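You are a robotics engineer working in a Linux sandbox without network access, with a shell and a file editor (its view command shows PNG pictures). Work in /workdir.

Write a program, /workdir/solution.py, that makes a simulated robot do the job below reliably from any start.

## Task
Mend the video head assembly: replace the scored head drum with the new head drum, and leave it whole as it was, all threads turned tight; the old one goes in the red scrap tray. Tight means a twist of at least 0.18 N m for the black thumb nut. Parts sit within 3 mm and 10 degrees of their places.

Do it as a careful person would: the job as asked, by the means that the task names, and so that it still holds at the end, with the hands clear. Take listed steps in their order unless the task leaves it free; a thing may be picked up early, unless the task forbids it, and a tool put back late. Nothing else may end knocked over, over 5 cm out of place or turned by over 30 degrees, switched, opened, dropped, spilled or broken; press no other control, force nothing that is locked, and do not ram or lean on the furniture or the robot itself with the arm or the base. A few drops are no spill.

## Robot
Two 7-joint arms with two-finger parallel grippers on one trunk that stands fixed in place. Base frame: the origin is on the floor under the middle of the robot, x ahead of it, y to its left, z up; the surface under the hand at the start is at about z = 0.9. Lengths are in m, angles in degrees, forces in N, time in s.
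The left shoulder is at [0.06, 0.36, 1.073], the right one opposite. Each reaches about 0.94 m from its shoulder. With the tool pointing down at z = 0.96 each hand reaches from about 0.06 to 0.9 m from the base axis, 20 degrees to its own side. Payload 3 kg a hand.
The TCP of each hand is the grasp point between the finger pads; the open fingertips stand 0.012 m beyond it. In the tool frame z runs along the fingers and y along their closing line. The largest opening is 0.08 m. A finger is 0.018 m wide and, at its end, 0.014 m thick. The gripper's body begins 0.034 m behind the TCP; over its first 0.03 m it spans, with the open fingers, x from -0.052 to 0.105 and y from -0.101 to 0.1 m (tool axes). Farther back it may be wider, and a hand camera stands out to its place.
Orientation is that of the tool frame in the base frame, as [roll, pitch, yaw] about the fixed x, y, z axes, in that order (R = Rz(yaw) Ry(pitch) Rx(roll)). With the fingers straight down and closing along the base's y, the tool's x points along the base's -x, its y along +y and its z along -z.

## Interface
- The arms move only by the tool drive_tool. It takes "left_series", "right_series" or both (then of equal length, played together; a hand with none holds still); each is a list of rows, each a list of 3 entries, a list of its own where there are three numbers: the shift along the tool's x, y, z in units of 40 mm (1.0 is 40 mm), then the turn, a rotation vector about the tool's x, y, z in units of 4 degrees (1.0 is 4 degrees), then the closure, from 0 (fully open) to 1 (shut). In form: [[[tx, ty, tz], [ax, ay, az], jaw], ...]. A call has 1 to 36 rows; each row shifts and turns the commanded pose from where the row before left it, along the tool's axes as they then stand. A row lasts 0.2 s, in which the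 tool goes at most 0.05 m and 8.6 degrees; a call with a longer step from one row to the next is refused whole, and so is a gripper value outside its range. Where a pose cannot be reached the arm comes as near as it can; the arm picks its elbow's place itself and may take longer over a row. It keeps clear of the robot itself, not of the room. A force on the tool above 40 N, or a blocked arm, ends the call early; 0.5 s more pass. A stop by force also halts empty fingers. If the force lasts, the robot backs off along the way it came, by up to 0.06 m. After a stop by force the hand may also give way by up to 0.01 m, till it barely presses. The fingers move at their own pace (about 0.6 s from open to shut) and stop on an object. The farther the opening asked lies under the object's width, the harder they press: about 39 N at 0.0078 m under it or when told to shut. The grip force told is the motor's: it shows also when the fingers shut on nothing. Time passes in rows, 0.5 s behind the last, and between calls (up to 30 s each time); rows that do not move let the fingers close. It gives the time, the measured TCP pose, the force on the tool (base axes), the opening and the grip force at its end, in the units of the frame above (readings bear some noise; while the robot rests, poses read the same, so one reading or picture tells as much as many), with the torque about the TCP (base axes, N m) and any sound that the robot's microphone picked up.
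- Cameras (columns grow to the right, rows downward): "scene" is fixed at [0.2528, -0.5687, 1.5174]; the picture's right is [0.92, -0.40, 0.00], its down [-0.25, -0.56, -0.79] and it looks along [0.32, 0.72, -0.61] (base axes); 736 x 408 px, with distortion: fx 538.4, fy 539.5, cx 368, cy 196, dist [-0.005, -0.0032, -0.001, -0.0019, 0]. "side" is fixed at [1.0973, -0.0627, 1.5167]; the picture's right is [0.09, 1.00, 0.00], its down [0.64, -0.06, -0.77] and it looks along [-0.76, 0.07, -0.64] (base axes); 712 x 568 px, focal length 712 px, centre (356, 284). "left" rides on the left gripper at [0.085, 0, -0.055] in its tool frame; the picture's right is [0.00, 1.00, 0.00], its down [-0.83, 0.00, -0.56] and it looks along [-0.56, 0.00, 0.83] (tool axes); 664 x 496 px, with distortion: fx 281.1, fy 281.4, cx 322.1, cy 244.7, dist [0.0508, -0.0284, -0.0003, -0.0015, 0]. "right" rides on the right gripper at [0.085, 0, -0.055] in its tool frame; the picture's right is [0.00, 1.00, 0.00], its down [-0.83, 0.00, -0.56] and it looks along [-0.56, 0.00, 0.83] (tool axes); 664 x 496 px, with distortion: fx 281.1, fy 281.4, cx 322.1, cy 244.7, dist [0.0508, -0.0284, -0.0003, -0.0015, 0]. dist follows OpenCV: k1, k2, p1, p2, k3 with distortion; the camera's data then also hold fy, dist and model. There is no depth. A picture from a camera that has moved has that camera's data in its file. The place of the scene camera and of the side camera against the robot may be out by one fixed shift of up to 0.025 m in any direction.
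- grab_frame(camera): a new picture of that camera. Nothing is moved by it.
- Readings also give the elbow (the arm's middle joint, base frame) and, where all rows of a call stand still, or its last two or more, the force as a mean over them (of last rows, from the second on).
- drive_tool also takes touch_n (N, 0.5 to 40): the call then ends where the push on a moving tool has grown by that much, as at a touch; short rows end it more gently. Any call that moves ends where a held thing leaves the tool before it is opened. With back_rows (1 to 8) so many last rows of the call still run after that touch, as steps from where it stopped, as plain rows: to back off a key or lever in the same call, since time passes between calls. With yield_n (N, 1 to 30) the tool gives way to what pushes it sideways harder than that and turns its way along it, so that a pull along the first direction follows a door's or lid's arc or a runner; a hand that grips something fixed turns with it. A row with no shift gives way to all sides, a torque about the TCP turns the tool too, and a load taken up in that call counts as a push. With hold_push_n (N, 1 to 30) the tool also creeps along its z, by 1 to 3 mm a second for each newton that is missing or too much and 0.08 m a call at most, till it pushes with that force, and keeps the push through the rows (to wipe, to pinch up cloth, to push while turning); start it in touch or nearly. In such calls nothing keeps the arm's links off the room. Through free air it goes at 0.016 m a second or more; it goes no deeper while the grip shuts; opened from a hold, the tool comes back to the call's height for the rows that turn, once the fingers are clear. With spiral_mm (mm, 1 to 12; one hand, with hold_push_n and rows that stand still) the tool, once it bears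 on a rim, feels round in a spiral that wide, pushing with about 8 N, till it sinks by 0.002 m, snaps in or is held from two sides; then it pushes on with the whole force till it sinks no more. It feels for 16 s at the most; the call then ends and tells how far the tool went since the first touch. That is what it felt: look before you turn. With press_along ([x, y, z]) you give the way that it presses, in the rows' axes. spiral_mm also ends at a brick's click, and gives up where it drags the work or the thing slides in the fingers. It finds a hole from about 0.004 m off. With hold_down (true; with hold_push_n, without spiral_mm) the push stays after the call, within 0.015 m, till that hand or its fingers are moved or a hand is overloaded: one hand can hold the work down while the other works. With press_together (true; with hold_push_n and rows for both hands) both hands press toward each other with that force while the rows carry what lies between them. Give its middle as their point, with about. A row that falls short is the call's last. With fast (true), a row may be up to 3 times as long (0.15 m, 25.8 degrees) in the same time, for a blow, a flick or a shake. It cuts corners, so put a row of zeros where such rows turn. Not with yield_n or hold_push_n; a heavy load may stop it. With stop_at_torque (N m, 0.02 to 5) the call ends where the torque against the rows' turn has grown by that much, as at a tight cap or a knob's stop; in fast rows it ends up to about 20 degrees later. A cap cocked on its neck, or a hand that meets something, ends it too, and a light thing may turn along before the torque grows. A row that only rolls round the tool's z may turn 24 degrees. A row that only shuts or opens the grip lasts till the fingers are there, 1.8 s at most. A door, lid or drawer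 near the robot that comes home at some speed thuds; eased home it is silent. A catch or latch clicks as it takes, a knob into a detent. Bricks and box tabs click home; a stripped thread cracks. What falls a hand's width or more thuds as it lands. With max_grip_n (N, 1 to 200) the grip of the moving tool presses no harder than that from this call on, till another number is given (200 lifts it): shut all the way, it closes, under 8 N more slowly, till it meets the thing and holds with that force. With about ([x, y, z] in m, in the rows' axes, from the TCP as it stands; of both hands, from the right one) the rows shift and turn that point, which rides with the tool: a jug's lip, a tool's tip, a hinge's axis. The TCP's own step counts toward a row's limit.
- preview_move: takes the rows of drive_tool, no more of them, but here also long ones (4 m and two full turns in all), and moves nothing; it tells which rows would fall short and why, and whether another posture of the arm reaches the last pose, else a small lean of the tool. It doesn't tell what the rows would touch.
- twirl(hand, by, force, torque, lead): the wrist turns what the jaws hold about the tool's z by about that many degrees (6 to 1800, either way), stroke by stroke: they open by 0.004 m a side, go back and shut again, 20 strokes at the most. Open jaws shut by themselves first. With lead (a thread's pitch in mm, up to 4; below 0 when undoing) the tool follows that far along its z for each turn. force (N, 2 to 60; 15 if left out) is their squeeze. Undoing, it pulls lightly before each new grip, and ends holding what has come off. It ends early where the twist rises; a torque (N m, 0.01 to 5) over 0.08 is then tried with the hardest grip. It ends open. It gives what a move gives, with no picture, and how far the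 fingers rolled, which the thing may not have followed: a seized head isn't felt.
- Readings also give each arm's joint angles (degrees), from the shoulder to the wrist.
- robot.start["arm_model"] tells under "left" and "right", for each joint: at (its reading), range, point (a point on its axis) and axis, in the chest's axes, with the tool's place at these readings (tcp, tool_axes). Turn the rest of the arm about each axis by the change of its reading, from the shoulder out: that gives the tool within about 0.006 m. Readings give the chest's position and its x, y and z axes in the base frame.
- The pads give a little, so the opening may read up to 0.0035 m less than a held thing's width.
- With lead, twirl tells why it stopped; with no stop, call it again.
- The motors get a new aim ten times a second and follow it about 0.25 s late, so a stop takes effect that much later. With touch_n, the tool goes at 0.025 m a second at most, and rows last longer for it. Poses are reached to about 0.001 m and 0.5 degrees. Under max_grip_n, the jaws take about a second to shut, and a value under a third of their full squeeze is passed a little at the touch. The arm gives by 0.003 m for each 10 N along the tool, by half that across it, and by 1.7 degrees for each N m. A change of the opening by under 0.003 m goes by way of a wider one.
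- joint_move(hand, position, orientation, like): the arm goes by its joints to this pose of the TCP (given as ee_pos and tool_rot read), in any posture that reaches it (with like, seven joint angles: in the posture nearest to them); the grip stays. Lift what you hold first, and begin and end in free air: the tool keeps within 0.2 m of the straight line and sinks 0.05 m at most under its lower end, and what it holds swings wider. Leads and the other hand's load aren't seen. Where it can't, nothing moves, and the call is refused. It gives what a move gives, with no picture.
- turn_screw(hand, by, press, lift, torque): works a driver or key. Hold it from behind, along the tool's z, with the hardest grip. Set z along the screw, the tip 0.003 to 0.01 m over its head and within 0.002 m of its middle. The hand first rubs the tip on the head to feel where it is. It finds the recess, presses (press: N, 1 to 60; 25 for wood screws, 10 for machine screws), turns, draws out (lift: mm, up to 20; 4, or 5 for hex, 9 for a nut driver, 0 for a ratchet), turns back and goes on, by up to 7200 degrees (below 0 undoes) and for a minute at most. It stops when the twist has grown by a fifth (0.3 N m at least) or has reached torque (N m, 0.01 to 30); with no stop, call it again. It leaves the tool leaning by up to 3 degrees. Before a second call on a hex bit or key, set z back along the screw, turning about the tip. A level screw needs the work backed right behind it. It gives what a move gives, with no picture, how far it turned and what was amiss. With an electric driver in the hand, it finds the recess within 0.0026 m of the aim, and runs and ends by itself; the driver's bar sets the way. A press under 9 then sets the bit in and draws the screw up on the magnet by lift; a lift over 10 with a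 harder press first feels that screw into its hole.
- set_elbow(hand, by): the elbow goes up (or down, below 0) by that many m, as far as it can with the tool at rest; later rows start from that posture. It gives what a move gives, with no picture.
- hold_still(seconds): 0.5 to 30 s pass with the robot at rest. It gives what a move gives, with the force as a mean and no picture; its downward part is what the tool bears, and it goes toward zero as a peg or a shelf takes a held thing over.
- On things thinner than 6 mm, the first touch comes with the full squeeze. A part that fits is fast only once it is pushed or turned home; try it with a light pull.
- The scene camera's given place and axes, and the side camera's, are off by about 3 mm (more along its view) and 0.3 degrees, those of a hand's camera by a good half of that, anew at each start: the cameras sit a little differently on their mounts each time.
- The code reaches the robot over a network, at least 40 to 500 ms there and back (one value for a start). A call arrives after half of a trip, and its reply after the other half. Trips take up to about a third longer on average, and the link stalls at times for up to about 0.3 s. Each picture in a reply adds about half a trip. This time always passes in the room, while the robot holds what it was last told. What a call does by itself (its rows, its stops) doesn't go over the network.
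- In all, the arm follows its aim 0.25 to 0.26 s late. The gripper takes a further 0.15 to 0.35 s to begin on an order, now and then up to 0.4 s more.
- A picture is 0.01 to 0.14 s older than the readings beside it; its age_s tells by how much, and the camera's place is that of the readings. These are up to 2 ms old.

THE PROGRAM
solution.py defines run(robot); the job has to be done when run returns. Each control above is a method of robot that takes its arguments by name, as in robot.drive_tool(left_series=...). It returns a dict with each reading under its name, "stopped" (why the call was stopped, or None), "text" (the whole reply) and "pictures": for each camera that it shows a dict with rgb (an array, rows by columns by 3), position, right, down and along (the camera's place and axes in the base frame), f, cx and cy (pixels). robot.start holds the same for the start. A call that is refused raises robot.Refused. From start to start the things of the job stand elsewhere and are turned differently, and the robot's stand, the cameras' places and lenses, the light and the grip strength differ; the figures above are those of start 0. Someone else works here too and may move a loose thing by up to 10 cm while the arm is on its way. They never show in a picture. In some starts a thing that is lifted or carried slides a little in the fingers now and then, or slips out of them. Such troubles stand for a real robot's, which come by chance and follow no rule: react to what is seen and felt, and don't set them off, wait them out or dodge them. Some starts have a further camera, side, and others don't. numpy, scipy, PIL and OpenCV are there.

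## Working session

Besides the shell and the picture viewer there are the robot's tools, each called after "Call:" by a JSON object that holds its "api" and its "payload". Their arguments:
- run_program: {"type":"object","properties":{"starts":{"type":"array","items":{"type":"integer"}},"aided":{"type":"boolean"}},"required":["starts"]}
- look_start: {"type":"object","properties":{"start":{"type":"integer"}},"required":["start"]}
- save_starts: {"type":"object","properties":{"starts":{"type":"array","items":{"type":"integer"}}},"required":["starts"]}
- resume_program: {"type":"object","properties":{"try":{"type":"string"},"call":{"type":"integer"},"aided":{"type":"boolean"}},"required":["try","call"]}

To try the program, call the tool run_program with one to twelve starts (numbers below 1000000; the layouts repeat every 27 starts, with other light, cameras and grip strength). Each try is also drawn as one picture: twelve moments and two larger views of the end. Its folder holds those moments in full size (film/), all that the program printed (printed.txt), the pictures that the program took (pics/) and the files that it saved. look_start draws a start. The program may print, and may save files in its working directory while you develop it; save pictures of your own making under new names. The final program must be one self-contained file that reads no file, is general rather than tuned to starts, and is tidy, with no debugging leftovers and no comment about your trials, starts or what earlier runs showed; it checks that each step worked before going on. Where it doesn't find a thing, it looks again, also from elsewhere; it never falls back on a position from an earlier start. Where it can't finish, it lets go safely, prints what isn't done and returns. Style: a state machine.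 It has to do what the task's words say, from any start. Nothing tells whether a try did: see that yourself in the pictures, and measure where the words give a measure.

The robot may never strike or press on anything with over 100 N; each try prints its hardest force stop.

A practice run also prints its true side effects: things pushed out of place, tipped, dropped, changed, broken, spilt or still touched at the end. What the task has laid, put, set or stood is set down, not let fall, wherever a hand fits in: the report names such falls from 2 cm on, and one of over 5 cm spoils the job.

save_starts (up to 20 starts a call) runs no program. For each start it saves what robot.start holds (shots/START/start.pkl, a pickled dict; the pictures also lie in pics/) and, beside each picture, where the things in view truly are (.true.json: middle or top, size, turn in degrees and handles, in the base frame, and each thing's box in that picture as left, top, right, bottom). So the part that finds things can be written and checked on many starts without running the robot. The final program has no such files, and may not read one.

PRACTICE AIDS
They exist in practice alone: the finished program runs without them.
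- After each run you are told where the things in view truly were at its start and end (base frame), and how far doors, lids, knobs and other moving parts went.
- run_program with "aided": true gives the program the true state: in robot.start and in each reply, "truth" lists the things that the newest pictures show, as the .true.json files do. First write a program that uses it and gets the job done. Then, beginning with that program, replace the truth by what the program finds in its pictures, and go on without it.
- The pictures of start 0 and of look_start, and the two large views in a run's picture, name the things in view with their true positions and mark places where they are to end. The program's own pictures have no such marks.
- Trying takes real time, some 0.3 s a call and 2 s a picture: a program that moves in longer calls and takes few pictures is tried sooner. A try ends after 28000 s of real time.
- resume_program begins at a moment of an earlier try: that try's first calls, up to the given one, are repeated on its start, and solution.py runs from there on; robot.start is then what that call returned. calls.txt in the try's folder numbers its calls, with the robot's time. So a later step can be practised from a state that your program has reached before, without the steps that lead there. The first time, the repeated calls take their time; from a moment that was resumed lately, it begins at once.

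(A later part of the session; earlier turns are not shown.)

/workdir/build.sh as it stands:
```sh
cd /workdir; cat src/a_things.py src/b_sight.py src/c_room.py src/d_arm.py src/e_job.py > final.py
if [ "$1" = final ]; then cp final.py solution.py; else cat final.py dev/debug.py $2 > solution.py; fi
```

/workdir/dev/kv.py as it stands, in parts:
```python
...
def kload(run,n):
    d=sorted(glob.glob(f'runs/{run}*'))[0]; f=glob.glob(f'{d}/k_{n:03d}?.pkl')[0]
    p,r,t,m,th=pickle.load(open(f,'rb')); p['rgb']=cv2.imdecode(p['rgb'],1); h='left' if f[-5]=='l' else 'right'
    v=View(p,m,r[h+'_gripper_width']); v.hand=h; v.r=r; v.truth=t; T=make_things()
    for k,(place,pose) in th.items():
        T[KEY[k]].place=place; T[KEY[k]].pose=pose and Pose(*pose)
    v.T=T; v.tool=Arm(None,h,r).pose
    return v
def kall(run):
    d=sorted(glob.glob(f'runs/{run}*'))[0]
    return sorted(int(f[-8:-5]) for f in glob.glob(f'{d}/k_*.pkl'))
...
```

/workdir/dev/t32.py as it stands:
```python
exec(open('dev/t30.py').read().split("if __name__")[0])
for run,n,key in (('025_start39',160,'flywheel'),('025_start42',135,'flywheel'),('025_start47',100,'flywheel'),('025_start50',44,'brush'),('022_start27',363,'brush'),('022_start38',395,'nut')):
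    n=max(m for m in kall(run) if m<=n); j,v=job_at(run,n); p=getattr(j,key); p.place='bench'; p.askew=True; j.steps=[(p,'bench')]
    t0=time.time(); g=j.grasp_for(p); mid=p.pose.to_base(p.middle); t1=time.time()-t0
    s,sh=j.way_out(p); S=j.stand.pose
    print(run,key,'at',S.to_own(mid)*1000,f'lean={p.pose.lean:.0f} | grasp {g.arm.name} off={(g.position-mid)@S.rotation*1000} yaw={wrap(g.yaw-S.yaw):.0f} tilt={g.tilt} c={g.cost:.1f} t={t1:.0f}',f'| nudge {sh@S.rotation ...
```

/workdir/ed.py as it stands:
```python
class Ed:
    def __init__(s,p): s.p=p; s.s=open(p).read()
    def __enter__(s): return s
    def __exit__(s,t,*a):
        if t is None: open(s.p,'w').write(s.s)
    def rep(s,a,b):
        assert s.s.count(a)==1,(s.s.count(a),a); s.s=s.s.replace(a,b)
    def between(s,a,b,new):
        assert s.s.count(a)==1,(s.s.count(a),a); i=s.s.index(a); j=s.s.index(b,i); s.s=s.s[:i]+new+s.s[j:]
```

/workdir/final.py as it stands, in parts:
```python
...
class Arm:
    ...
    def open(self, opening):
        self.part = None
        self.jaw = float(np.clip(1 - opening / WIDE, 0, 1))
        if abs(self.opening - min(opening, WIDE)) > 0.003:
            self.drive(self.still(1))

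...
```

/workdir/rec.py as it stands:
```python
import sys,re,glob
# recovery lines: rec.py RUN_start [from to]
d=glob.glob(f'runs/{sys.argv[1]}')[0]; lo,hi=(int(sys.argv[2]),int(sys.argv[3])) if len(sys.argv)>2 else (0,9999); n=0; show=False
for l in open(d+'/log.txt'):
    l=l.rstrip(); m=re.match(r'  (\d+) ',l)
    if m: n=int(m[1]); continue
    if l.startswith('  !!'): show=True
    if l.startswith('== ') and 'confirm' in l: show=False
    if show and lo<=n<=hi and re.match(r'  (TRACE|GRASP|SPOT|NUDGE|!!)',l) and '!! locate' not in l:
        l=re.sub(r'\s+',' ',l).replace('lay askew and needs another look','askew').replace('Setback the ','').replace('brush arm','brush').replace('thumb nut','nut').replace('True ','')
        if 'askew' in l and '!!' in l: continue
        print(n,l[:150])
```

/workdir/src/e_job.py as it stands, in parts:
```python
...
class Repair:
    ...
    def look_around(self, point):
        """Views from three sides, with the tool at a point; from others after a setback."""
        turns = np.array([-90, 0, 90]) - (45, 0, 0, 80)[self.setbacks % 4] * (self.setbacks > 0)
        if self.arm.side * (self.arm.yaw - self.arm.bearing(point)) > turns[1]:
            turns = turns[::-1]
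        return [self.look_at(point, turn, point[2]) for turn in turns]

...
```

```bash
cd /workdir; python3 - <<'EOF'
from ed import Ed
with Ed('src/e_job.py') as e:
    e.rep("(45, 0, 0, 80)[self.setbacks % 4] * (self.setbacks > 0)","(0, 0, 40, 80)[self.setbacks % 4]")
    e.rep("from others after a setback.","from others after setbacks.")
EOF
sh build.sh debug dev/x_drop2.py; sed -i "s/('022_start38',395,'nut'))/('022_start38',395,'nut'),('033_start49',419,'brush'),('033_start27',44,'brush'))/; s/    n=max(m for m in kall(run) if m<=n)/    n=max(m for m in kall(run) if m<=n+6*(run[:3]=='033'))/" dev/t32.py; python3 dev/t32.py 2>&1 | cut -c1-220
```

```text
025_start39 flywheel at [-25.2  62.6  17. ] lean=42 | grasp left off=[ 0.2  6.  11.1] yaw=-92 tilt=10 c=2.8 t=1 | nudge [-16.4  36.5   0. ] yaw=-96 tilt=0 c=0.3 t=0
025_start42 flywheel at [-36.6   9.9  39.3] lean=89 | grasp left off=[-11.8  10.4   2.4] yaw=138 tilt=-40 c=12.1 t=1 | nudge [-12.5  38.    0. ] yaw=-102 tilt=0 c=4.6 t=0
025_start47 flywheel at [-15.9  77.   11.7] lean=12 | grasp left off=[ 4.3  9.6 10. ] yaw=-114 tilt=0 c=8.2 t=1 | nudge [21.  34.1  0. ] yaw=-107 tilt=-15 c=2.7 t=0
025_start50 brush at [86.9 21.3 12.8] lean=88 | grasp right off=[ 1.1  0.  15.9] yaw=1 tilt=-45 c=8.9 t=1 | nudge [-9.1 38.9  0. ] yaw=-122 tilt=0 c=2.0 t=0
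022_start27 brush at [-1.  86.7 10.5] lean=0 | grasp left off=[-5.1  9.7  5.1] yaw=-62 tilt=5 c=3.5 t=1 | nudge [ 3.5 39.8  0. ] yaw=-125 tilt=0 c=1.2 t=1
022_start38 nut at [-77.8 -65.8  11.8] lean=90 | grasp left off=[-0.1 -0.1  2. ] yaw=37 tilt=5 c=3.4 t=1 | nudge [-34.4 -20.5   0. ] yaw=31 tilt=0 c=0.3 t=1
033_start49 brush at [-80.4 -18.5  10.5] lean=0 | grasp left off=[-14.6  -0.6   6.4] yaw=2 tilt=25 c=3.8 t=1 | nudge [-37.9 -12.8   0. ] yaw=64 tilt=30 c=3.4 t=1
033_start27 brush at [  4.7 128.1  65.3] lean=0 | grasp right off=[0. 0. 0.] yaw=167 tilt=0 c=0.9 t=1 | nudge [ 3.5 39.8  0. ] yaw=70 tilt=0 c=0.0 t=0
```

Call:
{"api": "run_program", "payload": {"starts": [27,42,49,54,56,58,59,60,61,62,63,64], "aided": true}}

```text
start 27: the program ran to its end; ended at 1081 s after 361 calls; force stops 0; side effects: none; picture: runs/034_start27/film.png
truly, at the start (base frame, m): video head stand middle [0.6, -0.017, 0.946], turned -115.0 degrees; new head drum middle [0.555, 0.146, 0.908], turned -53.0 degrees; brass flywheel disc middle [0.599, -0.02, 0.972], turned -115.0 degrees; black thumb nut middle [0.599, -0.02, 0.985], turned -115.0 degrees; orange brush arm middle [0.611, 0.006, 0.991], turned -115.0 degrees; scored head drum middle [0.599, -0.02, 0.958], turned -115.0 degrees; red scrap tray top [0.657, -0.21, 0.904], turned -96.0 degrees; red scrap tray middle [0.657, -0.21, 0.912], turned -96.0 degrees; lens cloth middle [0.623, -0.372, 0.9]; cleaning sponge middle [0.83, -0.3, 0.914], turned -90.0 degrees; polarising filter middle [0.82, -0.18, 0.903], turned 0.0 degrees; lens cap middle [0.85, -0.07, 0.984], turned 0.0 degrees; rechargeable cell middle [0.813, 0.19, 0.93], turned -90.0 degrees
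truly, at the end (base frame, m): video head stand middle [0.6, -0.017, 0.946], turned -115.0 degrees; new head drum middle [0.599, -0.02, 0.958], turned -115.0 degrees; brass flywheel disc middle [0.599, -0.02, 0.972], turned -82.0 degrees; black thumb nut middle [0.599, -0.02, 0.985], turned -55.0 degrees; orange brush arm middle [0.611, 0.006, 0.991], turned -116.0 degrees; scored head drum middle [0.658, -0.208, 0.912], turned 158.0 degrees; red scrap tray top [0.657, -0.21, 0.904], turned -96.0 degrees; lens cloth middle [0.623, -0.372, 0.9]; red scrap tray middle [0.657, -0.21, 0.912], turned -96.0 degrees; tape drawer middle [0.679, -0.4, 0.775], slid to 0.0 (shut 0.0, open 0.36); camera battery middle [0.82, 0.45, 0.936], turned -90.0 degrees; camera battery middle [0.82, 0.38, 0.936], turned -90.0 degrees
truly, parts that move: cell tester test key slides from 0 (shut) to 2 (open) mm: -0 at the start, -0 to -0 on the way, -0 at the end; media drawer slides from 0 (shut) to 360 (open) mm: 0 at the start, 0 to 0 on the way, 0 at the end; tape drawer slides from 0 (shut) to 360 (open) mm: 0 at the start, 0 to 0 on the way, 0 at the end; label printer power switch turns from -7 (shut) to 7 (open) degrees: -7 at the start, -7 to -7 on the way, -7 at the end; label printer print key slides from 0 (shut) to 2 (open) mm: -0 at the start, -0 to -0 on the way, -0 at the end
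Trying again: INJECTED drop of the brush arm
Trying again: INJECTED drop of the thumb nut
Trying again: the thumb nut lay askew and needs another look
Trying again: INJECTED drop of the scored drum
Trying again: the scored drum lay askew and needs another look
Trying again: INJECTED drop of the flywheel
Trying again: the flywheel lay askew and needs another look
The thumb nut bears 0.32 N m.
Trying again: the brush arm was hemmed in
Trying again: the brush arm was hemmed in
Done: the new drum is in, the nut is tight and the scored drum lies in the tray.

start 42: the program ran to its end; ended at 1018 s after 338 calls; force stops 0; side effects: none; picture: runs/034_start42/film.png
truly, at the start (base frame, m): video head stand middle [0.754, 0.045, 0.946], turned -78.0 degrees; new head drum middle [0.782, 0.201, 0.908], turned 120.0 degrees; brass flywheel disc middle [0.754, 0.042, 0.972], turned -78.0 degrees; black thumb nut middle [0.754, 0.042, 0.985], turned -78.0 degrees; orange brush arm middle [0.749, 0.07, 0.991], turned -78.0 degrees; scored head drum middle [0.754, 0.042, 0.958], turned -78.0 degrees; red scrap tray top [0.742, -0.122, 0.904], turned -58.0 degrees; red scrap tray middle [0.742, -0.122, 0.912], turned -58.0 degrees; lens cloth middle [0.723, -0.322, 0.9]; rechargeable cell middle [0.913, 0.34, 0.93], turned -90.0 degrees; rechargeable cell middle [0.913, 0.29, 0.93], turned -90.0 degrees; rechargeable cell middle [0.913, 0.24, 0.93], turned -90.0 degrees; camera battery middle [0.92, 0.43, 0.936], turned -90.0 degrees; cleaning sponge middle [0.93, -0.25, 0.914], turned -90.0 degrees; polarising filter middle [0.92, -0.13, 0.903], turned 0.0 degrees
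truly, at the end (base frame, m): video head stand middle [0.754, 0.045, 0.946], turned -78.0 degrees; new head drum middle [0.754, 0.041, 0.958], turned -79.0 degrees; brass flywheel disc middle [0.754, 0.042, 0.972], turned -166.0 degrees; black thumb nut middle [0.754, 0.042, 0.985], turned -116.0 degrees; orange brush arm middle [0.748, 0.069, 0.991], turned -80.0 degrees; scored head drum middle [0.747, -0.122, 0.912], turned -63.0 degrees; red scrap tray top [0.742, -0.122, 0.904], turned -58.0 degrees; lens cloth middle [0.723, -0.322, 0.9]
truly, parts that move: cell tester test key slides from 0 (shut) to 2 (open) mm: -0 at the start, -0 to -0 on the way, -0 at the end; media drawer slides from 0 (shut) to 360 (open) mm: 0 at the start, 0 to 0 on the way, 0 at the end; tape drawer slides from 0 (shut) to 360 (open) mm: 0 at the start, 0 to 0 on the way, 0 at the end; parcel scale tare button slides from 0 (shut) to 2 (open) mm: -0 at the start, -0 to -0 on the way, -0 at the end
Trying again: INJECTED drop of the brush arm
Trying again: INJECTED drop of the flywheel
Trying again: the scored drum needs another grasp
Trying again: INJECTED drop of the new drum
Trying again: the new drum lay askew and needs another look
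Trying again: INJECTED drop of the thumb nut
The thumb nut bears 0.28 N m.
Trying again: the brush arm needs another grasp
Done: the new drum is in, the nut is tight and the scored drum lies in the tray.

start 49: the program ran to its end; ended at 961 s after 330 calls; force stops 0; side effects: none; picture: runs/034_start49/film.png
truly, at the start (base frame, m): video head stand middle [0.678, 0.017, 0.946], turned -78.0 degrees; new head drum middle [0.562, 0.22, 0.908], turned 165.0 degrees; brass flywheel disc middle [0.679, 0.014, 0.972], turned -78.0 degrees; black thumb nut middle [0.679, 0.014, 0.985], turned -78.0 degrees; orange brush arm middle [0.673, 0.042, 0.991], turned -78.0 degrees; scored head drum middle [0.679, 0.014, 0.958], turned -78.0 degrees; red scrap tray top [0.627, -0.135, 0.904], turned -78.0 degrees; red scrap tray middle [0.627, -0.135, 0.912], turned -78.0 degrees; lens cloth middle [0.623, -0.322, 0.9]; lens cap middle [0.85, -0.02, 0.984], turned 0.0 degrees; cleaning sponge middle [0.83, -0.25, 0.914], turned -90.0 degrees; polarising filter middle [0.82, -0.13, 0.903], turned 0.0 degrees; camera lens middle [0.85, -0.02, 0.937], turned 0.0 degrees; rechargeable cell middle [0.813, 0.24, 0.93], turned -90.0 degrees
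truly, at the end (base frame, m): video head stand middle [0.678, 0.017, 0.946], turned -78.0 degrees; new head drum middle [0.679, 0.013, 0.958], turned -79.0 degrees; brass flywheel disc middle [0.679, 0.013, 0.972], turned -84.0 degrees; black thumb nut middle [0.678, 0.014, 0.985], turned 117.0 degrees; orange brush arm middle [0.672, 0.042, 0.991], turned -79.0 degrees; scored head drum middle [0.628, -0.136, 0.912], turned -83.0 degrees; red scrap tray top [0.627, -0.135, 0.904], turned -78.0 degrees; lens cloth middle [0.623, -0.322, 0.9]; tape drawer middle [0.679, -0.35, 0.775], slid to 0.0 (shut 0.0, open 0.36); red scrap tray middle [0.627, -0.135, 0.912], turned -78.0 degrees
truly, parts that move: cell tester test key slides from 0 (shut) to 2 (open) mm: -0 at the start, -0 to -0 on the way, -0 at the end; media drawer slides from 0 (shut) to 360 (open) mm: 0 at the start, 0 to 0 on the way, 0 at the end; parcel scale tare button slides from 0 (shut) to 2 (open) mm: -0 at the start, -0 to -0 on the way, -0 at the end; tape drawer slides from 0 (shut) to 360 (open) mm: 0 at the start, 0 to 0 on the way, 0 at the end
Trying again: INJECTED drop of the brush arm
Trying again: the brush arm lay askew and needs another look
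Trying again: the brush arm lay askew and needs another look
Trying again: INJECTED drop of the thumb nut
Trying again: the new drum has moved
Trying again: the new drum has turned
Trying again: INJECTED drop of the new drum
Trying again: the thumb nut is not where it was
Trying again: the thumb nut is not where it was
Trying again: the thumb nut is not where it was
The thumb nut bears 0.28 N m.
Done: the new drum is in, the nut is tight and the scored drum lies in the tray.

start 54: the program ran to its end; ended at 1211 s after 397 calls; force stops 0; side effects: none; picture: runs/034_start54/film.png
truly, at the start (base frame, m): video head stand middle [0.6, -0.017, 0.946], turned -115.0 degrees; new head drum middle [0.555, 0.146, 0.908], turned -53.0 degrees; brass flywheel disc middle [0.599, -0.02, 0.972], turned -115.0 degrees; black thumb nut middle [0.599, -0.02, 0.985], turned -115.0 degrees; orange brush arm middle [0.611, 0.006, 0.991], turned -115.0 degrees; scored head drum middle [0.599, -0.02, 0.958], turned -115.0 degrees; red scrap tray top [0.657, -0.21, 0.904], turned -96.0 degrees; red scrap tray middle [0.657, -0.21, 0.912], turned -96.0 degrees; lens cloth middle [0.623, -0.372, 0.9]; rechargeable cell middle [0.813, 0.24, 0.93], turned -90.0 degrees; rechargeable cell middle [0.813, 0.19, 0.93], turned -90.0 degrees; rechargeable cell middle [0.813, 0.29, 0.93], turned -90.0 degrees; rechargeable cell middle [0.847, 0.24, 0.93], turned -90.0 degrees; cell block middle [0.83, 0.24, 0.912], turned -90.0 degrees; camera battery middle [0.82, 0.38, 0.936], turned -90.0 degrees; rechargeable cell middle [0.847, 0.29, 0.93], turned -90.0 degrees
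truly, at the end (base frame, m): video head stand middle [0.599, -0.017, 0.946], turned -115.0 degrees; new head drum middle [0.598, -0.02, 0.958], turned -114.0 degrees; brass flywheel disc middle [0.598, -0.02, 0.972], turned -119.0 degrees; black thumb nut middle [0.598, -0.02, 0.985], turned -55.0 degrees; orange brush arm middle [0.61, 0.006, 0.991], turned -116.0 degrees; scored head drum middle [0.658, -0.211, 0.912], turned -90.0 degrees; red scrap tray top [0.657, -0.21, 0.904], turned -96.0 degrees; lens cloth middle [0.623, -0.372, 0.9]; red scrap tray middle [0.657, -0.21, 0.912], turned -96.0 degrees; tape drawer middle [0.679, -0.4, 0.775], slid to 0.0 (shut 0.0, open 0.36); camera battery middle [0.82, 0.45, 0.936], turned -90.0 degrees; camera battery middle [0.82, 0.38, 0.936], turned -90.0 degrees
truly, parts that move: cell tester test key slides from 0 (shut) to 2 (open) mm: -0 at the start, -0 to -0 on the way, -0 at the end; tape drawer slides from 0 (shut) to 360 (open) mm: 0 at the start, 0 to 0 on the way, 0 at the end; media drawer slides from 0 (shut) to 360 (open) mm: 0 at the start, 0 to 0 on the way, 0 at the end; label printer power switch turns from -7 (shut) to 7 (open) degrees: -7 at the start, -7 to -7 on the way, -7 at the end; parcel scale tare button slides from 0 (shut) to 2 (open) mm: -0 at the start, -0 to -0 on the way, -0 at the end
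Trying again: INJECTED drop of the thumb nut
Trying again: the thumb nut lay askew and needs another look
Trying again: INJECTED drop of the new drum
Trying again: the new drum lay askew and needs another look
The thumb nut bears 0.27 N m.
Trying again: INJECTED drop of the brush arm
Trying again: the brush arm was hemmed in
Trying again: the right hand met something on its way down
Trying again: the brush arm was hemmed in
Trying again: the brush arm was hemmed in
Trying again: the brush arm lay askew and needs another look
Done: the new drum is in, the nut is tight and the scored drum lies in the tray.

start 56: the program ran to its end; ended at 905 s after 270 calls; force stops 0; side effects: none; picture: runs/034_start56/film.png
truly, at the start (base frame, m): video head stand middle [0.688, -0.065, 0.946], turned -111.0 degrees; new head drum middle [0.838, 0.062, 0.908], turned -62.0 degrees; brass flywheel disc middle [0.687, -0.068, 0.972], turned -111.0 degrees; black thumb nut middle [0.687, -0.068, 0.985], turned -111.0 degrees; orange brush arm middle [0.698, -0.041, 0.991], turned -111.0 degrees; scored head drum middle [0.687, -0.068, 0.958], turned -111.0 degrees; red scrap tray top [0.72, -0.241, 0.904], turned -83.0 degrees; red scrap tray middle [0.72, -0.241, 0.912], turned -83.0 degrees; lens cloth middle [0.723, -0.422, 0.9]; rechargeable cell middle [0.913, 0.14, 0.93], turned -90.0 degrees; rechargeable cell middle [0.913, 0.19, 0.93], turned -90.0 degrees; rechargeable cell middle [0.913, 0.24, 0.93], turned -90.0 degrees; cell tester test key middle [0.917, 0.04, 0.921], slid to -0.0 (shut 0.0, open 0.002); cell block middle [0.93, 0.19, 0.912], turned -90.0 degrees; rechargeable cell middle [0.947, 0.19, 0.93], turned -90.0 degrees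; media drawer middle [0.779, 0.18, 0.775], slid to 0.0 (shut 0.0, open 0.36)
truly, at the end (base frame, m): video head stand middle [0.688, -0.065, 0.946], turned -111.0 degrees; new head drum middle [0.619, -0.273, 0.928], turned 36.0 degrees; brass flywheel disc middle [0.781, -0.144, 0.906], turned -111.0 degrees; black thumb nut middle [0.615, -0.162, 0.907], turned 81.0 degrees; orange brush arm middle [0.644, 0.074, 0.91], turned -111.0 degrees; scored head drum middle [0.721, -0.243, 0.912], turned -78.0 degrees; red scrap tray top [0.72, -0.241, 0.904], turned -83.0 degrees; lens cloth middle [0.723, -0.422, 0.9]; red scrap tray middle [0.72, -0.241, 0.912], turned -83.0 degrees
truly, parts that move: cell tester test key slides from 0 (shut) to 2 (open) mm: -0 at the start, -0 to -0 on the way, -0 at the end; media drawer slides from 0 (shut) to 360 (open) mm: 0 at the start, 0 to 0 on the way, 0 at the end; tape drawer slides from 0 (shut) to 360 (open) mm: 0 at the start, 0 to 0 on the way, 0 at the end; parcel scale tare button slides from 0 (shut) to 2 (open) mm: -0 at the start, -0 to -0 on the way, -0 at the end; label printer power switch turns from -7 (shut) to 7 (open) degrees: -7 at the start, -7 to -7 on the way, -7 at the end; soldering station power switch turns from -7 (shut) to 7 (open) degrees: -7 at the start, -7 to -7 on the way, -7 at the end; soldering station temperature knob turns from -120 (shut) to 120 (open) degrees: -120 at the start, -120 to -120 on the way, -120 at the end
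Trying again: INJECTED drop of the thumb nut
Trying again: the thumb nut lay askew and needs another look
Trying again: the thumb nut lay askew and needs another look
Trying again: the new drum has moved
Trying again: the new drum needs another grasp
Trying again: INJECTED drop of the new drum
Trying again: the new drum lay askew and needs another look
Stopping: the new drum is not to be found
Not done: new drum to the stand, flywheel to the stand, thumb nut to the stand, brush arm to the stand

start 58: the program ran to its end; ended at 1151 s after 388 calls; force stops 0; side effects: none; picture: runs/034_start58/film.png
truly, at the start (base frame, m): video head stand middle [0.743, 0.063, 0.946], turned -84.0 degrees; new head drum middle [0.865, 0.064, 0.908], turned -138.0 degrees; brass flywheel disc middle [0.744, 0.06, 0.972], turned -84.0 degrees; black thumb nut middle [0.744, 0.06, 0.985], turned -84.0 degrees; orange brush arm middle [0.741, 0.088, 0.991], turned -84.0 degrees; scored head drum middle [0.744, 0.06, 0.958], turned -84.0 degrees; red scrap tray top [0.788, -0.108, 0.904], turned -96.0 degrees; lens cloth middle [0.773, -0.322, 0.9]; red scrap tray middle [0.788, -0.108, 0.912], turned -96.0 degrees
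truly, at the end (base frame, m): video head stand middle [0.743, 0.063, 0.946], turned -84.0 degrees; new head drum middle [0.743, 0.06, 0.958], turned -83.0 degrees; brass flywheel disc middle [0.743, 0.06, 0.972], turned -137.0 degrees; black thumb nut middle [0.743, 0.06, 0.985], turned -33.0 degrees; orange brush arm middle [0.74, 0.088, 0.991], turned -84.0 degrees; scored head drum middle [0.789, -0.106, 0.912], turned -140.0 degrees; red scrap tray top [0.789, -0.108, 0.904], turned -96.0 degrees; lens cloth middle [0.773, -0.322, 0.9]
truly, parts that move: cell tester test key slides from 0 (shut) to 2 (open) mm: -0 at the start, -0 to -0 on the way, -0 at the end; media drawer slides from 0 (shut) to 360 (open) mm: 0 at the start, 0 to 0 on the way, 0 at the end; tape drawer slides from 0 (shut) to 360 (open) mm: 0 at the start, 0 to 0 on the way, 0 at the end; parcel scale tare button slides from 0 (shut) to 2 (open) mm: -0 at the start, -0 to -0 on the way, -0 at the end
Trying again: INJECTED drop of the brush arm
Trying again: the brush arm lay askew and needs another look
Trying again: the brush arm lay askew and needs another look
Trying again: INJECTED drop of the thumb nut
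Trying again: INJECTED drop of the flywheel
Trying again: the flywheel lay askew and needs another look
Trying again: the scored drum needs another grasp
Trying again: the new drum needs another grasp
Trying again: INJECTED drop of the new drum
Trying again: the new drum lay askew and needs another look
Trying again: the thumb nut is not where it was
The thumb nut bears 0.31 N m.
Done: the new drum is in, the nut is tight and the scored drum lies in the tray.

start 59: the program ran to its end; ended at 1395 s after 508 calls; force stops 0; side effects: none; picture: runs/034_start59/film.png
truly, at the start (base frame, m): video head stand middle [0.679, 0.196, 0.946], turned -94.0 degrees; new head drum middle [0.671, -0.009, 0.908], turned 36.0 degrees; brass flywheel disc middle [0.679, 0.193, 0.972], turned -94.0 degrees; black thumb nut middle [0.679, 0.193, 0.985], turned -94.0 degrees; orange brush arm middle [0.681, 0.221, 0.991], turned -94.0 degrees; scored head drum middle [0.679, 0.193, 0.958], turned -94.0 degrees; red scrap tray top [0.79, -0.059, 0.904], turned 70.0 degrees; lens cloth middle [0.723, -0.272, 0.9]
truly, at the end (base frame, m): video head stand middle [0.679, 0.196, 0.946], turned -94.0 degrees; new head drum middle [0.679, 0.193, 0.958], turned -94.0 degrees; brass flywheel disc middle [0.678, 0.193, 0.972], turned -80.0 degrees; black thumb nut middle [0.679, 0.193, 0.985], turned 11.0 degrees; orange brush arm middle [0.681, 0.221, 0.991], turned -94.0 degrees; scored head drum middle [0.789, -0.06, 0.912], turned -46.0 degrees; red scrap tray top [0.79, -0.059, 0.904], turned 70.0 degrees; lens cloth middle [0.723, -0.272, 0.9]
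truly, parts that move: cell tester test key slides from 0 (shut) to 2 (open) mm: -0 at the start, -0 to -0 on the way, -0 at the end; media drawer slides from 0 (shut) to 360 (open) mm: 0 at the start, 0 to 0 on the way, 0 at the end; tape drawer slides from 0 (shut) to 360 (open) mm: 0 at the start, 0 to 0 on the way, 0 at the end; parcel scale tare button slides from 0 (shut) to 2 (open) mm: -0 at the start, -0 to -0 on the way, -0 at the end
Trying again: INJECTED drop of the brush arm
Trying again: the brush arm does not come to rest there
Trying again: the brush arm lay askew and needs another look
Trying again: INJECTED drop of the thumb nut
Trying again: the thumb nut lay askew and needs another look
Trying again: the thumb nut lay askew and needs another look
Trying again: the thumb nut does not come to rest there
Trying again: the thumb nut lay askew and needs another look
Trying again: the scored drum slipped out of the fingers
Trying again: INJECTED drop of the new drum
Trying again: the thumb nut slipped out of the fingers
Trying again: the thumb nut slipped out of the fingers
Trying again: the thumb nut slipped out of the fingers
Trying again: the thumb nut lay askew and needs another look
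Trying again: the thumb nut lay askew and needs another look
The thumb nut bears 0.30 N m.
Trying again: the left hand does not get to its place
Done: the new drum is in, the nut is tight and the scored drum lies in the tray.

start 60: the program ran to its end; ended at 1028 s after 335 calls; force stops 0; side effects: none; picture: runs/034_start60/film.png
truly, at the start (base frame, m): video head stand middle [0.783, -0.065, 0.946], turned -83.0 degrees; new head drum middle [0.646, -0.039, 0.908], turned 177.0 degrees; brass flywheel disc middle [0.783, -0.067, 0.972], turned -83.0 degrees; black thumb nut middle [0.783, -0.067, 0.985], turned -83.0 degrees; orange brush arm middle [0.78, -0.039, 0.991], turned -83.0 degrees; scored head drum middle [0.783, -0.067, 0.958], turned -83.0 degrees; red scrap tray top [0.727, -0.243, 0.904], turned -89.0 degrees; red scrap tray middle [0.727, -0.243, 0.912], turned -89.0 degrees; lens cloth middle [0.723, -0.422, 0.9]
truly, at the end (base frame, m): video head stand middle [0.782, -0.065, 0.946], turned -84.0 degrees; new head drum middle [0.783, -0.068, 0.958], turned -83.0 degrees; brass flywheel disc middle [0.783, -0.068, 0.972], turned -162.0 degrees; black thumb nut middle [0.782, -0.068, 0.985], turned -39.0 degrees; orange brush arm middle [0.779, -0.04, 0.991], turned -84.0 degrees; scored head drum middle [0.728, -0.241, 0.912], turned -95.0 degrees; red scrap tray top [0.727, -0.243, 0.904], turned -89.0 degrees; lens cloth middle [0.723, -0.422, 0.9]; red scrap tray middle [0.727, -0.243, 0.912], turned -89.0 degrees
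truly, parts that move: media drawer slides from 0 (shut) to 360 (open) mm: 0 at the start, 0 to 0 on the way, 0 at the end; cell tester test key slides from 0 (shut) to 2 (open) mm: -0 at the start, -0 to -0 on the way, -0 at the end; parcel scale tare button slides from 0 (shut) to 2 (open) mm: -0 at the start, -0 to -0 on the way, -0 at the end
Trying again: INJECTED drop of the brush arm
Trying again: the brush arm lay askew and needs another look
Trying again: the brush arm lay askew and needs another look
Trying again: INJECTED drop of the new drum
Trying again: the new drum lay askew and needs another look
Trying again: the flywheel has moved
Trying again: INJECTED drop of the thumb nut
Trying again: the thumb nut lay askew and needs another look
The thumb nut bears 0.28 N m.
Done: the new drum is in, the nut is tight and the scored drum lies in the tray.

start 61: the program ran to its end; ended at 930 s after 323 calls; force stops 0; side effects: none; picture: runs/034_start61/film.png
truly, at the start (base frame, m): video head stand middle [0.576, 0.052, 0.946], turned -77.0 degrees; new head drum middle [0.72, 0.012, 0.908], turned 121.0 degrees; brass flywheel disc middle [0.577, 0.049, 0.972], turned -77.0 degrees; black thumb nut middle [0.577, 0.049, 0.985], turned -77.0 degrees; orange brush arm middle [0.571, 0.077, 0.991], turned -77.0 degrees; scored head drum middle [0.577, 0.049, 0.958], turned -77.0 degrees; red scrap tray top [0.615, -0.145, 0.904], turned -71.0 degrees; lens cloth middle [0.623, -0.322, 0.9]; red scrap tray middle [0.615, -0.145, 0.912], turned -71.0 degrees; rechargeable cell middle [0.813, 0.24, 0.93], turned -90.0 degrees; rechargeable cell middle [0.813, 0.29, 0.93], turned -90.0 degrees; cleaning sponge middle [0.83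, -0.25, 0.914], turned -90.0 degrees; rechargeable cell middle [0.813, 0.34, 0.93], turned -90.0 degrees; cell tester test key middle [0.817, 0.14, 0.921], slid to -0.0 (shut 0.0, open 0.002); rechargeable cell middle [0.847, 0.29, 0.93], turned -90.0 degrees; cell block middle [0.83, 0.29, 0.912], turned -90.0 degrees
truly, at the end (base frame, m): video head stand middle [0.576, 0.052, 0.946], turned -77.0 degrees; new head drum middle [0.577, 0.049, 0.958], turned -78.0 degrees; brass flywheel disc middle [0.577, 0.049, 0.972], turned -79.0 degrees; black thumb nut middle [0.577, 0.049, 0.985], turned 97.0 degrees; orange brush arm middle [0.57, 0.077, 0.991], turned -78.0 degrees; scored head drum middle [0.615, -0.145, 0.912], turned -85.0 degrees; red scrap tray top [0.615, -0.145, 0.904], turned -71.0 degrees; lens cloth middle [0.623, -0.322, 0.9]; tape drawer middle [0.679, -0.35, 0.775], slid to 0.0 (shut 0.0, open 0.36); camera battery middle [0.82, 0.5, 0.936], turned -90.0 degrees; red scrap tray middle [0.615, -0.145, 0.912], turned -71.0 degrees; camera battery middle [0.82, 0.43, 0.936], turned -90.0 degrees; rechargeable cell middle [0.813, 0.34, 0.93], turned -90.0 degrees
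truly, parts that move: cell tester test key slides from 0 (shut) to 2 (open) mm: -0 at the start, -0 to -0 on the way, -0 at the end; parcel scale tare button slides from 0 (shut) to 2 (open) mm: -0 at the start, -0 to -0 on the way, -0 at the end; media drawer slides from 0 (shut) to 360 (open) mm: 0 at the start, 0 to 0 on the way, 0 at the end; tape drawer slides from 0 (shut) to 360 (open) mm: 0 at the start, 0 to 0 on the way, 0 at the end
Trying again: INJECTED drop of the thumb nut
Trying again: the new drum has turned
Trying again: INJECTED drop of the new drum
Trying again: the new drum needs another grasp
Trying again: the thumb nut is not where it was
Trying again: the thumb nut is not where it was
Trying again: the thumb nut is not where it was
The thumb nut bears 0.29 N m.
Trying again: INJECTED drop of the brush arm
Trying again: the brush arm does not come to rest there
Trying again: the brush arm lay askew and needs another look
Done: the new drum is in, the nut is tight and the scored drum lies in the tray.

start 62: the program ran to its end; ended at 729 s after 221 calls; force stops 0; side effects: none; picture: runs/034_start62/film.png
truly, at the start (base frame, m): video head stand middle [0.706, -0.038, 0.946], turned -77.0 degrees; new head drum middle [0.655, 0.154, 0.908], turned 162.0 degrees; brass flywheel disc middle [0.707, -0.041, 0.972], turned -77.0 degrees; black thumb nut middle [0.707, -0.041, 0.985], turned -77.0 degrees; orange brush arm middle [0.7, -0.014, 0.991], turned -77.0 degrees; scored head drum middle [0.707, -0.041, 0.958], turned -77.0 degrees; red scrap tray top [0.752, -0.192, 0.904], turned -75.0 degrees; red scrap tray middle [0.752, -0.192, 0.912], turned -75.0 degrees; lens cloth middle [0.673, -0.372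, 0.9]; lens cap middle [0.9, -0.07, 0.984], turned 0.0 degrees; polarising filter middle [0.87, -0.18, 0.903], turned 0.0 degrees; cleaning sponge middle [0.88, -0.3, 0.914], turned -90.0 degrees; rechargeable cell middle [0.863, 0.19, 0.93], turned -90.0 degrees; rechargeable cell middle [0.863, 0.24, 0.93], turned -90.0 degrees; camera lens middle [0.9, -0.07, 0.937], turned 0.0 degrees; rechargeable cell middle [0.863, 0.29, 0.93], turned -90.0 degrees
truly, at the end (base frame, m): video head stand middle [0.706, -0.038, 0.946], turned -77.0 degrees; new head drum middle [0.707, -0.041, 0.958], turned -77.0 degrees; brass flywheel disc middle [0.707, -0.042, 0.972], turned -64.0 degrees; black thumb nut middle [0.707, -0.041, 0.985], turned -67.0 degrees; orange brush arm middle [0.701, -0.014, 0.991], turned -78.0 degrees; scored head drum middle [0.753, -0.192, 0.912], turned -140.0 degrees; red scrap tray top [0.752, -0.192, 0.904], turned -75.0 degrees; lens cloth middle [0.673, -0.372, 0.9]
truly, parts that move: cell tester test key slides from 0 (shut) to 2 (open) mm: -0 at the start, -0 to -0 on the way, -0 at the end; tape drawer slides from 0 (shut) to 360 (open) mm: 0 at the start, 0 to 0 on the way, 0 at the end; parcel scale tare button slides from 0 (shut) to 2 (open) mm: -0 at the start, -0 to -0 on the way, -0 at the end
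Trying again: INJECTED drop of the brush arm
Trying again: the brush arm lay askew and needs another look
Trying again: the scrap tray has moved
The thumb nut bears 0.27 N m.
Done: the new drum is in, the nut is tight and the scored drum lies in the tray.

start 63: the program ran to its end; ended at 643 s after 216 calls; force stops 0; side effects: none; picture: runs/034_start63/film.png
truly, at the start (base frame, m): video head stand middle [0.68, 0.02, 0.946], turned -91.0 degrees; new head drum middle [0.793, 0.178, 0.908], turned -137.0 degrees; brass flywheel disc middle [0.679, 0.017, 0.972], turned -91.0 degrees; black thumb nut middle [0.679, 0.017, 0.985], turned -91.0 degrees; orange brush arm middle [0.68, 0.046, 0.991], turned -91.0 degrees; scored head drum middle [0.679, 0.017, 0.958], turned -91.0 degrees; red scrap tray top [0.74, -0.13, 0.904], turned -170.0 degrees; red scrap tray middle [0.74, -0.13, 0.912], turned -170.0 degrees; lens cloth middle [0.723, -0.372, 0.9]
truly, at the end (base frame, m): video head stand middle [0.679, 0.02, 0.946], turned -91.0 degrees; new head drum middle [0.793, 0.178, 0.908], turned -137.0 degrees; brass flywheel disc middle [0.668, 0.353, 0.906], turned -91.0 degrees; black thumb nut middle [0.73, 0.27, 0.907], turned 71.0 degrees; orange brush arm middle [0.667, 0.17, 0.91], turned -91.0 degrees; scored head drum middle [0.62, -0.144, 0.908], turned 32.0 degrees; red scrap tray top [0.459, -0.821, 0.004], turned 28.0 degrees; lens cloth middle [0.723, -0.372, 0.9]
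truly, parts that move: cell tester test key slides from 0 (shut) to 2 (open) mm: -0 at the start, -0 to -0 on the way, -0 at the end; media drawer slides from 0 (shut) to 360 (open) mm: 0 at the start, 0 to 0 on the way, 0 at the end; parcel scale tare button slides from 0 (shut) to 2 (open) mm: -0 at the start, -0 to -0 on the way, -0 at the end; tape drawer slides from 0 (shut) to 360 (open) mm: 0 at the start, 0 to 0 on the way, 0 at the end; label printer power switch turns from -7 (shut) to 7 (open) degrees: -7 at the start, -7 to -7 on the way, -7 at the end
Trying again: INJECTED drop of the scored drum
Trying again: the right hand met something on its way down
Trying again: the scored drum was hemmed in
Trying again: the right hand met something on its way down
Trying again: the scored drum was hemmed in
Trying again: the scored drum lay askew and needs another look
Trying again: the scrap tray is not where it was
Stopping: the scrap tray is not to be found
Not done: scored drum to the tray, new drum to the stand, flywheel to the stand, thumb nut to the stand, brush arm to the stand

start 64: the program ran to its end; ended at 921 s after 270 calls; force stops 0; side effects: none; picture: runs/034_start64/film.png
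truly, at the start (base frame, m): video head stand middle [0.686, -0.013, 0.946], turned -86.0 degrees; new head drum middle [0.562, 0.058, 0.908], turned -42.0 degrees; brass flywheel disc middle [0.686, -0.016, 0.972], turned -86.0 degrees; black thumb nut middle [0.686, -0.016, 0.985], turned -86.0 degrees; orange brush arm middle [0.684, 0.012, 0.991], turned -86.0 degrees; scored head drum middle [0.686, -0.016, 0.958], turned -86.0 degrees; red scrap tray top [0.703, -0.209, 0.904], turned -91.0 degrees; rechargeable cell middle [0.813, 0.19, 0.93], turned -90.0 degrees; rechargeable cell middle [0.813, 0.24, 0.93], turned -90.0 degrees; rechargeable cell middle [0.813, 0.29, 0.93], turned -90.0 degrees; cell tester test key middle [0.817, 0.09, 0.921], slid to -0.0 (shut 0.0, open 0.002); rechargeable cell middle [0.847, 0.24, 0.93], turned -90.0 degrees; cell block middle [0.83, 0.24, 0.912], turned -90.0 degrees; rechargeable cell middle [0.847, 0.29, 0.93], turned -90.0 degrees; cell tester middle [0.85, 0.09, 0.918], turned -90.0 degrees; camera battery middle [0.82, 0.38, 0.936], turned -90.0 degrees
truly, at the end (base frame, m): video head stand middle [0.685, -0.013, 0.946], turned -86.0 degrees; new head drum middle [0.686, -0.016, 0.958], turned -87.0 degrees; brass flywheel disc middle [0.686, -0.016, 0.972], turned -89.0 degrees; black thumb nut middle [0.685, -0.016, 0.985], turned 3.0 degrees; orange brush arm middle [0.683, 0.012, 0.991], turned -86.0 degrees; scored head drum middle [0.703, -0.21, 0.912], turned 4.0 degrees; red scrap tray top [0.703, -0.209, 0.904], turned -91.0 degrees; lens cloth middle [0.623, -0.372, 0.9]; tape drawer middle [0.679, -0.4, 0.775], slid to 0.0 (shut 0.0, open 0.36); camera battery middle [0.82, 0.45, 0.936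], turned -90.0 degrees; red scrap tray middle [0.703, -0.209, 0.912], turned -91.0 degrees; camera battery middle [0.82, 0.38, 0.936], turned -90.0 degrees
truly, parts that move: cell tester test key slides from 0 (shut) to 2 (open) mm: -0 at the start, -0 to -0 on the way, -0 at the end; tape drawer slides from 0 (shut) to 360 (open) mm: 0 at the start, 0 to 0 on the way, 0 at the end; media drawer slides from 0 (shut) to 360 (open) mm: 0 at the start, 0 to 0 on the way, 0 at the end; parcel scale tare button slides from 0 (shut) to 2 (open) mm: -0 at the start, -0 to -0 on the way, -0 at the end
Trying again: INJECTED drop of the brush arm
Trying again: INJECTED drop of the thumb nut
Trying again: INJECTED drop of the new drum
Trying again: the thumb nut does not find its hole
The thumb nut bears 0.29 N m.
Trying again: the brush arm was hemmed in
Trying again: the brush arm was hemmed in
Done: the new drum is in, the nut is tight and the scored drum lies in the tray.
```

```bash
cd /workdir; python3 rec.py 034_start63 | cut -c1-150; grep -n "heard" runs/034_start63/log.txt | cut -c1-210; python3 - <<'EOF'
exec(open('dev/kv.py').read())
last=None
for n in kall('034_start63'):
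    for x in kload('034_start63',n).truth or []:
        if x['name']=='red scrap tray' and 'centre' in x and (x['centre'],x.get('tilt'))!=last: last=(x['centre'],x.get('tilt')); print(n,last,x['yaw'])
EOF
python3 rec.py 034_start56 150 999 | cut -c1-150
```

```text
84  !! scrap: Setback INJECTED drop of the scored drum
91  TRACE scored drum bench askew=err=[-0.1 -0.7 0.2] yaw=123.5 lean=0.8/0 at=[100.9 39.3 8.2]
91  GRASP right [714.1 -88.7 917.8] yaw=56 tilt=5 cost=2.43
97  !! pick_up: right hand met something on its way down
104  TRACE scored drum bench askew=err=[-0.3 -0.6 -0.1] yaw=123.3 lean=0.6/0 at=[100.8 39.2 7.9]
104  GRASP right [714.3 -89.1 919.6] yaw=62 tilt=-15 cost=2.71
104  NUDGE right [718.2 -98.1 926.2] yaw=-30 tilt=0 cost=35.18
104  NUDGE shift [ 10.4 -38.6 0. ]
104  NUDGE right [718.2 -98.1 926.2] yaw=-30 tilt=0 cost=35.18
104  NUDGE shift [ 10.4 -38.6 0. ]
109  !! nudge: scored drum was hemmed in
116  TRACE scored drum bench askew=err=[-0.2 -0.1 0.1] yaw=123.5 lean=0.4/0 at=[131.1 48.7 8.1]
116  GRASP right [ 717.2 -115.8 919.7] yaw=185 tilt=10 cost=13.00
122  !! pick_up: right hand met something on its way down
129  TRACE scored drum bench askew=err=[-0. 0. 0.2] yaw=123.5 lean=0.8/0 at=[131. 48.9 8.2]
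129  GRASP right [ 717. -116.3 919.4] yaw=8 tilt=5 cost=13.16
129  NUDGE right [ 726. -115. 926.5] yaw=90 tilt=0 cost=0.20
129  NUDGE shift [ 28.3 -28.3 0. ]
129  NUDGE right [ 726. -115. 926.5] yaw=90 tilt=0 cost=0.20
129  NUDGE shift [ 28.3 -28.3 0. ]
134  !! nudge: scored drum was hemmed in
141  TRACE scored drum bench askew=err=[-0.2 -0.3 -0.4] yaw=123.2 lean=0.7/0 at=[156. 74.1 7.6]
141  GRASP right [ 741.1 -144.2 917.6] yaw=22 tilt=0 cost=19.11
147  SPOT right [ 611.8 -185.4 919.3] yaw=-39 tilt=1 cost=1.64
161  TRACE scored drum bench askew=False err=[-0.1 -0.4 0. ] yaw=-177.6 lean=0.0/0 at=[203.8 -46.1 8. ]
161  GRASP right [ 629.9 -186.4 915.5] yaw=150 tilt=0 cost=0.01
176  !! aim: scrap tray is not where it was
176  !! scrap: scrap tray is not where it was
207  !! find: Unfinished the scrap tray is not to be found
207  SPOT right [ 620. -144. 917.] yaw=4 tilt=-0 cost=1.44
29:  21 t=42.2 drive left_=6 touch=15 p=[0.6794, 0.0682, 1.0179] r=[-180.0, -0.1, 88.9] F=[0.5, 0.6, 0.1] w=0.0198 heard: pop
234:  155 t=530.4 drive right=3 p=[0.6115, -0.1856, 1.0594] r=[-179.9, 0.8, 141.6] F=[1.0, 0.1, -0.2] w=0.0797 heard: thud
2 ([0.74, -0.13, 0.912], 0) -170.0
87 ([0.748, -0.159, 0.912], 0) -165.0
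112 ([0.762, -0.192, 0.912], 0) -158.0
137 ([0.774, -0.214, 0.912], 0) -159.0
155  SPOT left [620. 144.2 916. ] yaw=-88 tilt=20 cost=3.17
162  !! regrasp: new drum needs another grasp
162  GRASP left [620.8 145.9 915.5] yaw=-98 tilt=0 cost=0.02
175  !! install: Setback INJECTED drop of the new drum
190  TRACE new drum bench askew=err=[0.7 0.8 0. ] yaw=11.5 lean=180.0/180 at=[ -49.1 -103.8 8. ]
190  GRASP right [604.5 15.3 917.1] yaw=6 tilt=25 cost=4.26
200  SPOT right [ 614.7 -264.8 933. ] yaw=126 tilt=-65 cost=3.60
220  TRACE False new drum lost askew=err=[ -3.6 7. -20. ] yaw=0.1 lean=0.0/90 at=[211.4 3.9 8. ]
233  TRACE False new drum lost askew=err=[ -3.6 7. -20. ] yaw=0.1 lean=0.0/90 at=[211.4 3.9 8. ]
245  TRACE False new drum lost askew=err=[ -3.6 7. -20. ] yaw=0.1 lean=0.0/90 at=[211.4 3.9 8. ]
257  TRACE False new drum lost askew=err=[ -3.6 7. -20. ] yaw=0.1 lean=0.0/90 at=[211.4 3.9 8. ]
269  TRACE False new drum lost askew=err=[ -3.6 7. -20. ] yaw=0.1 lean=0.0/90 at=[211.4 3.9 8. ]
269  !! find: Unfinished the new drum is not to be found
```

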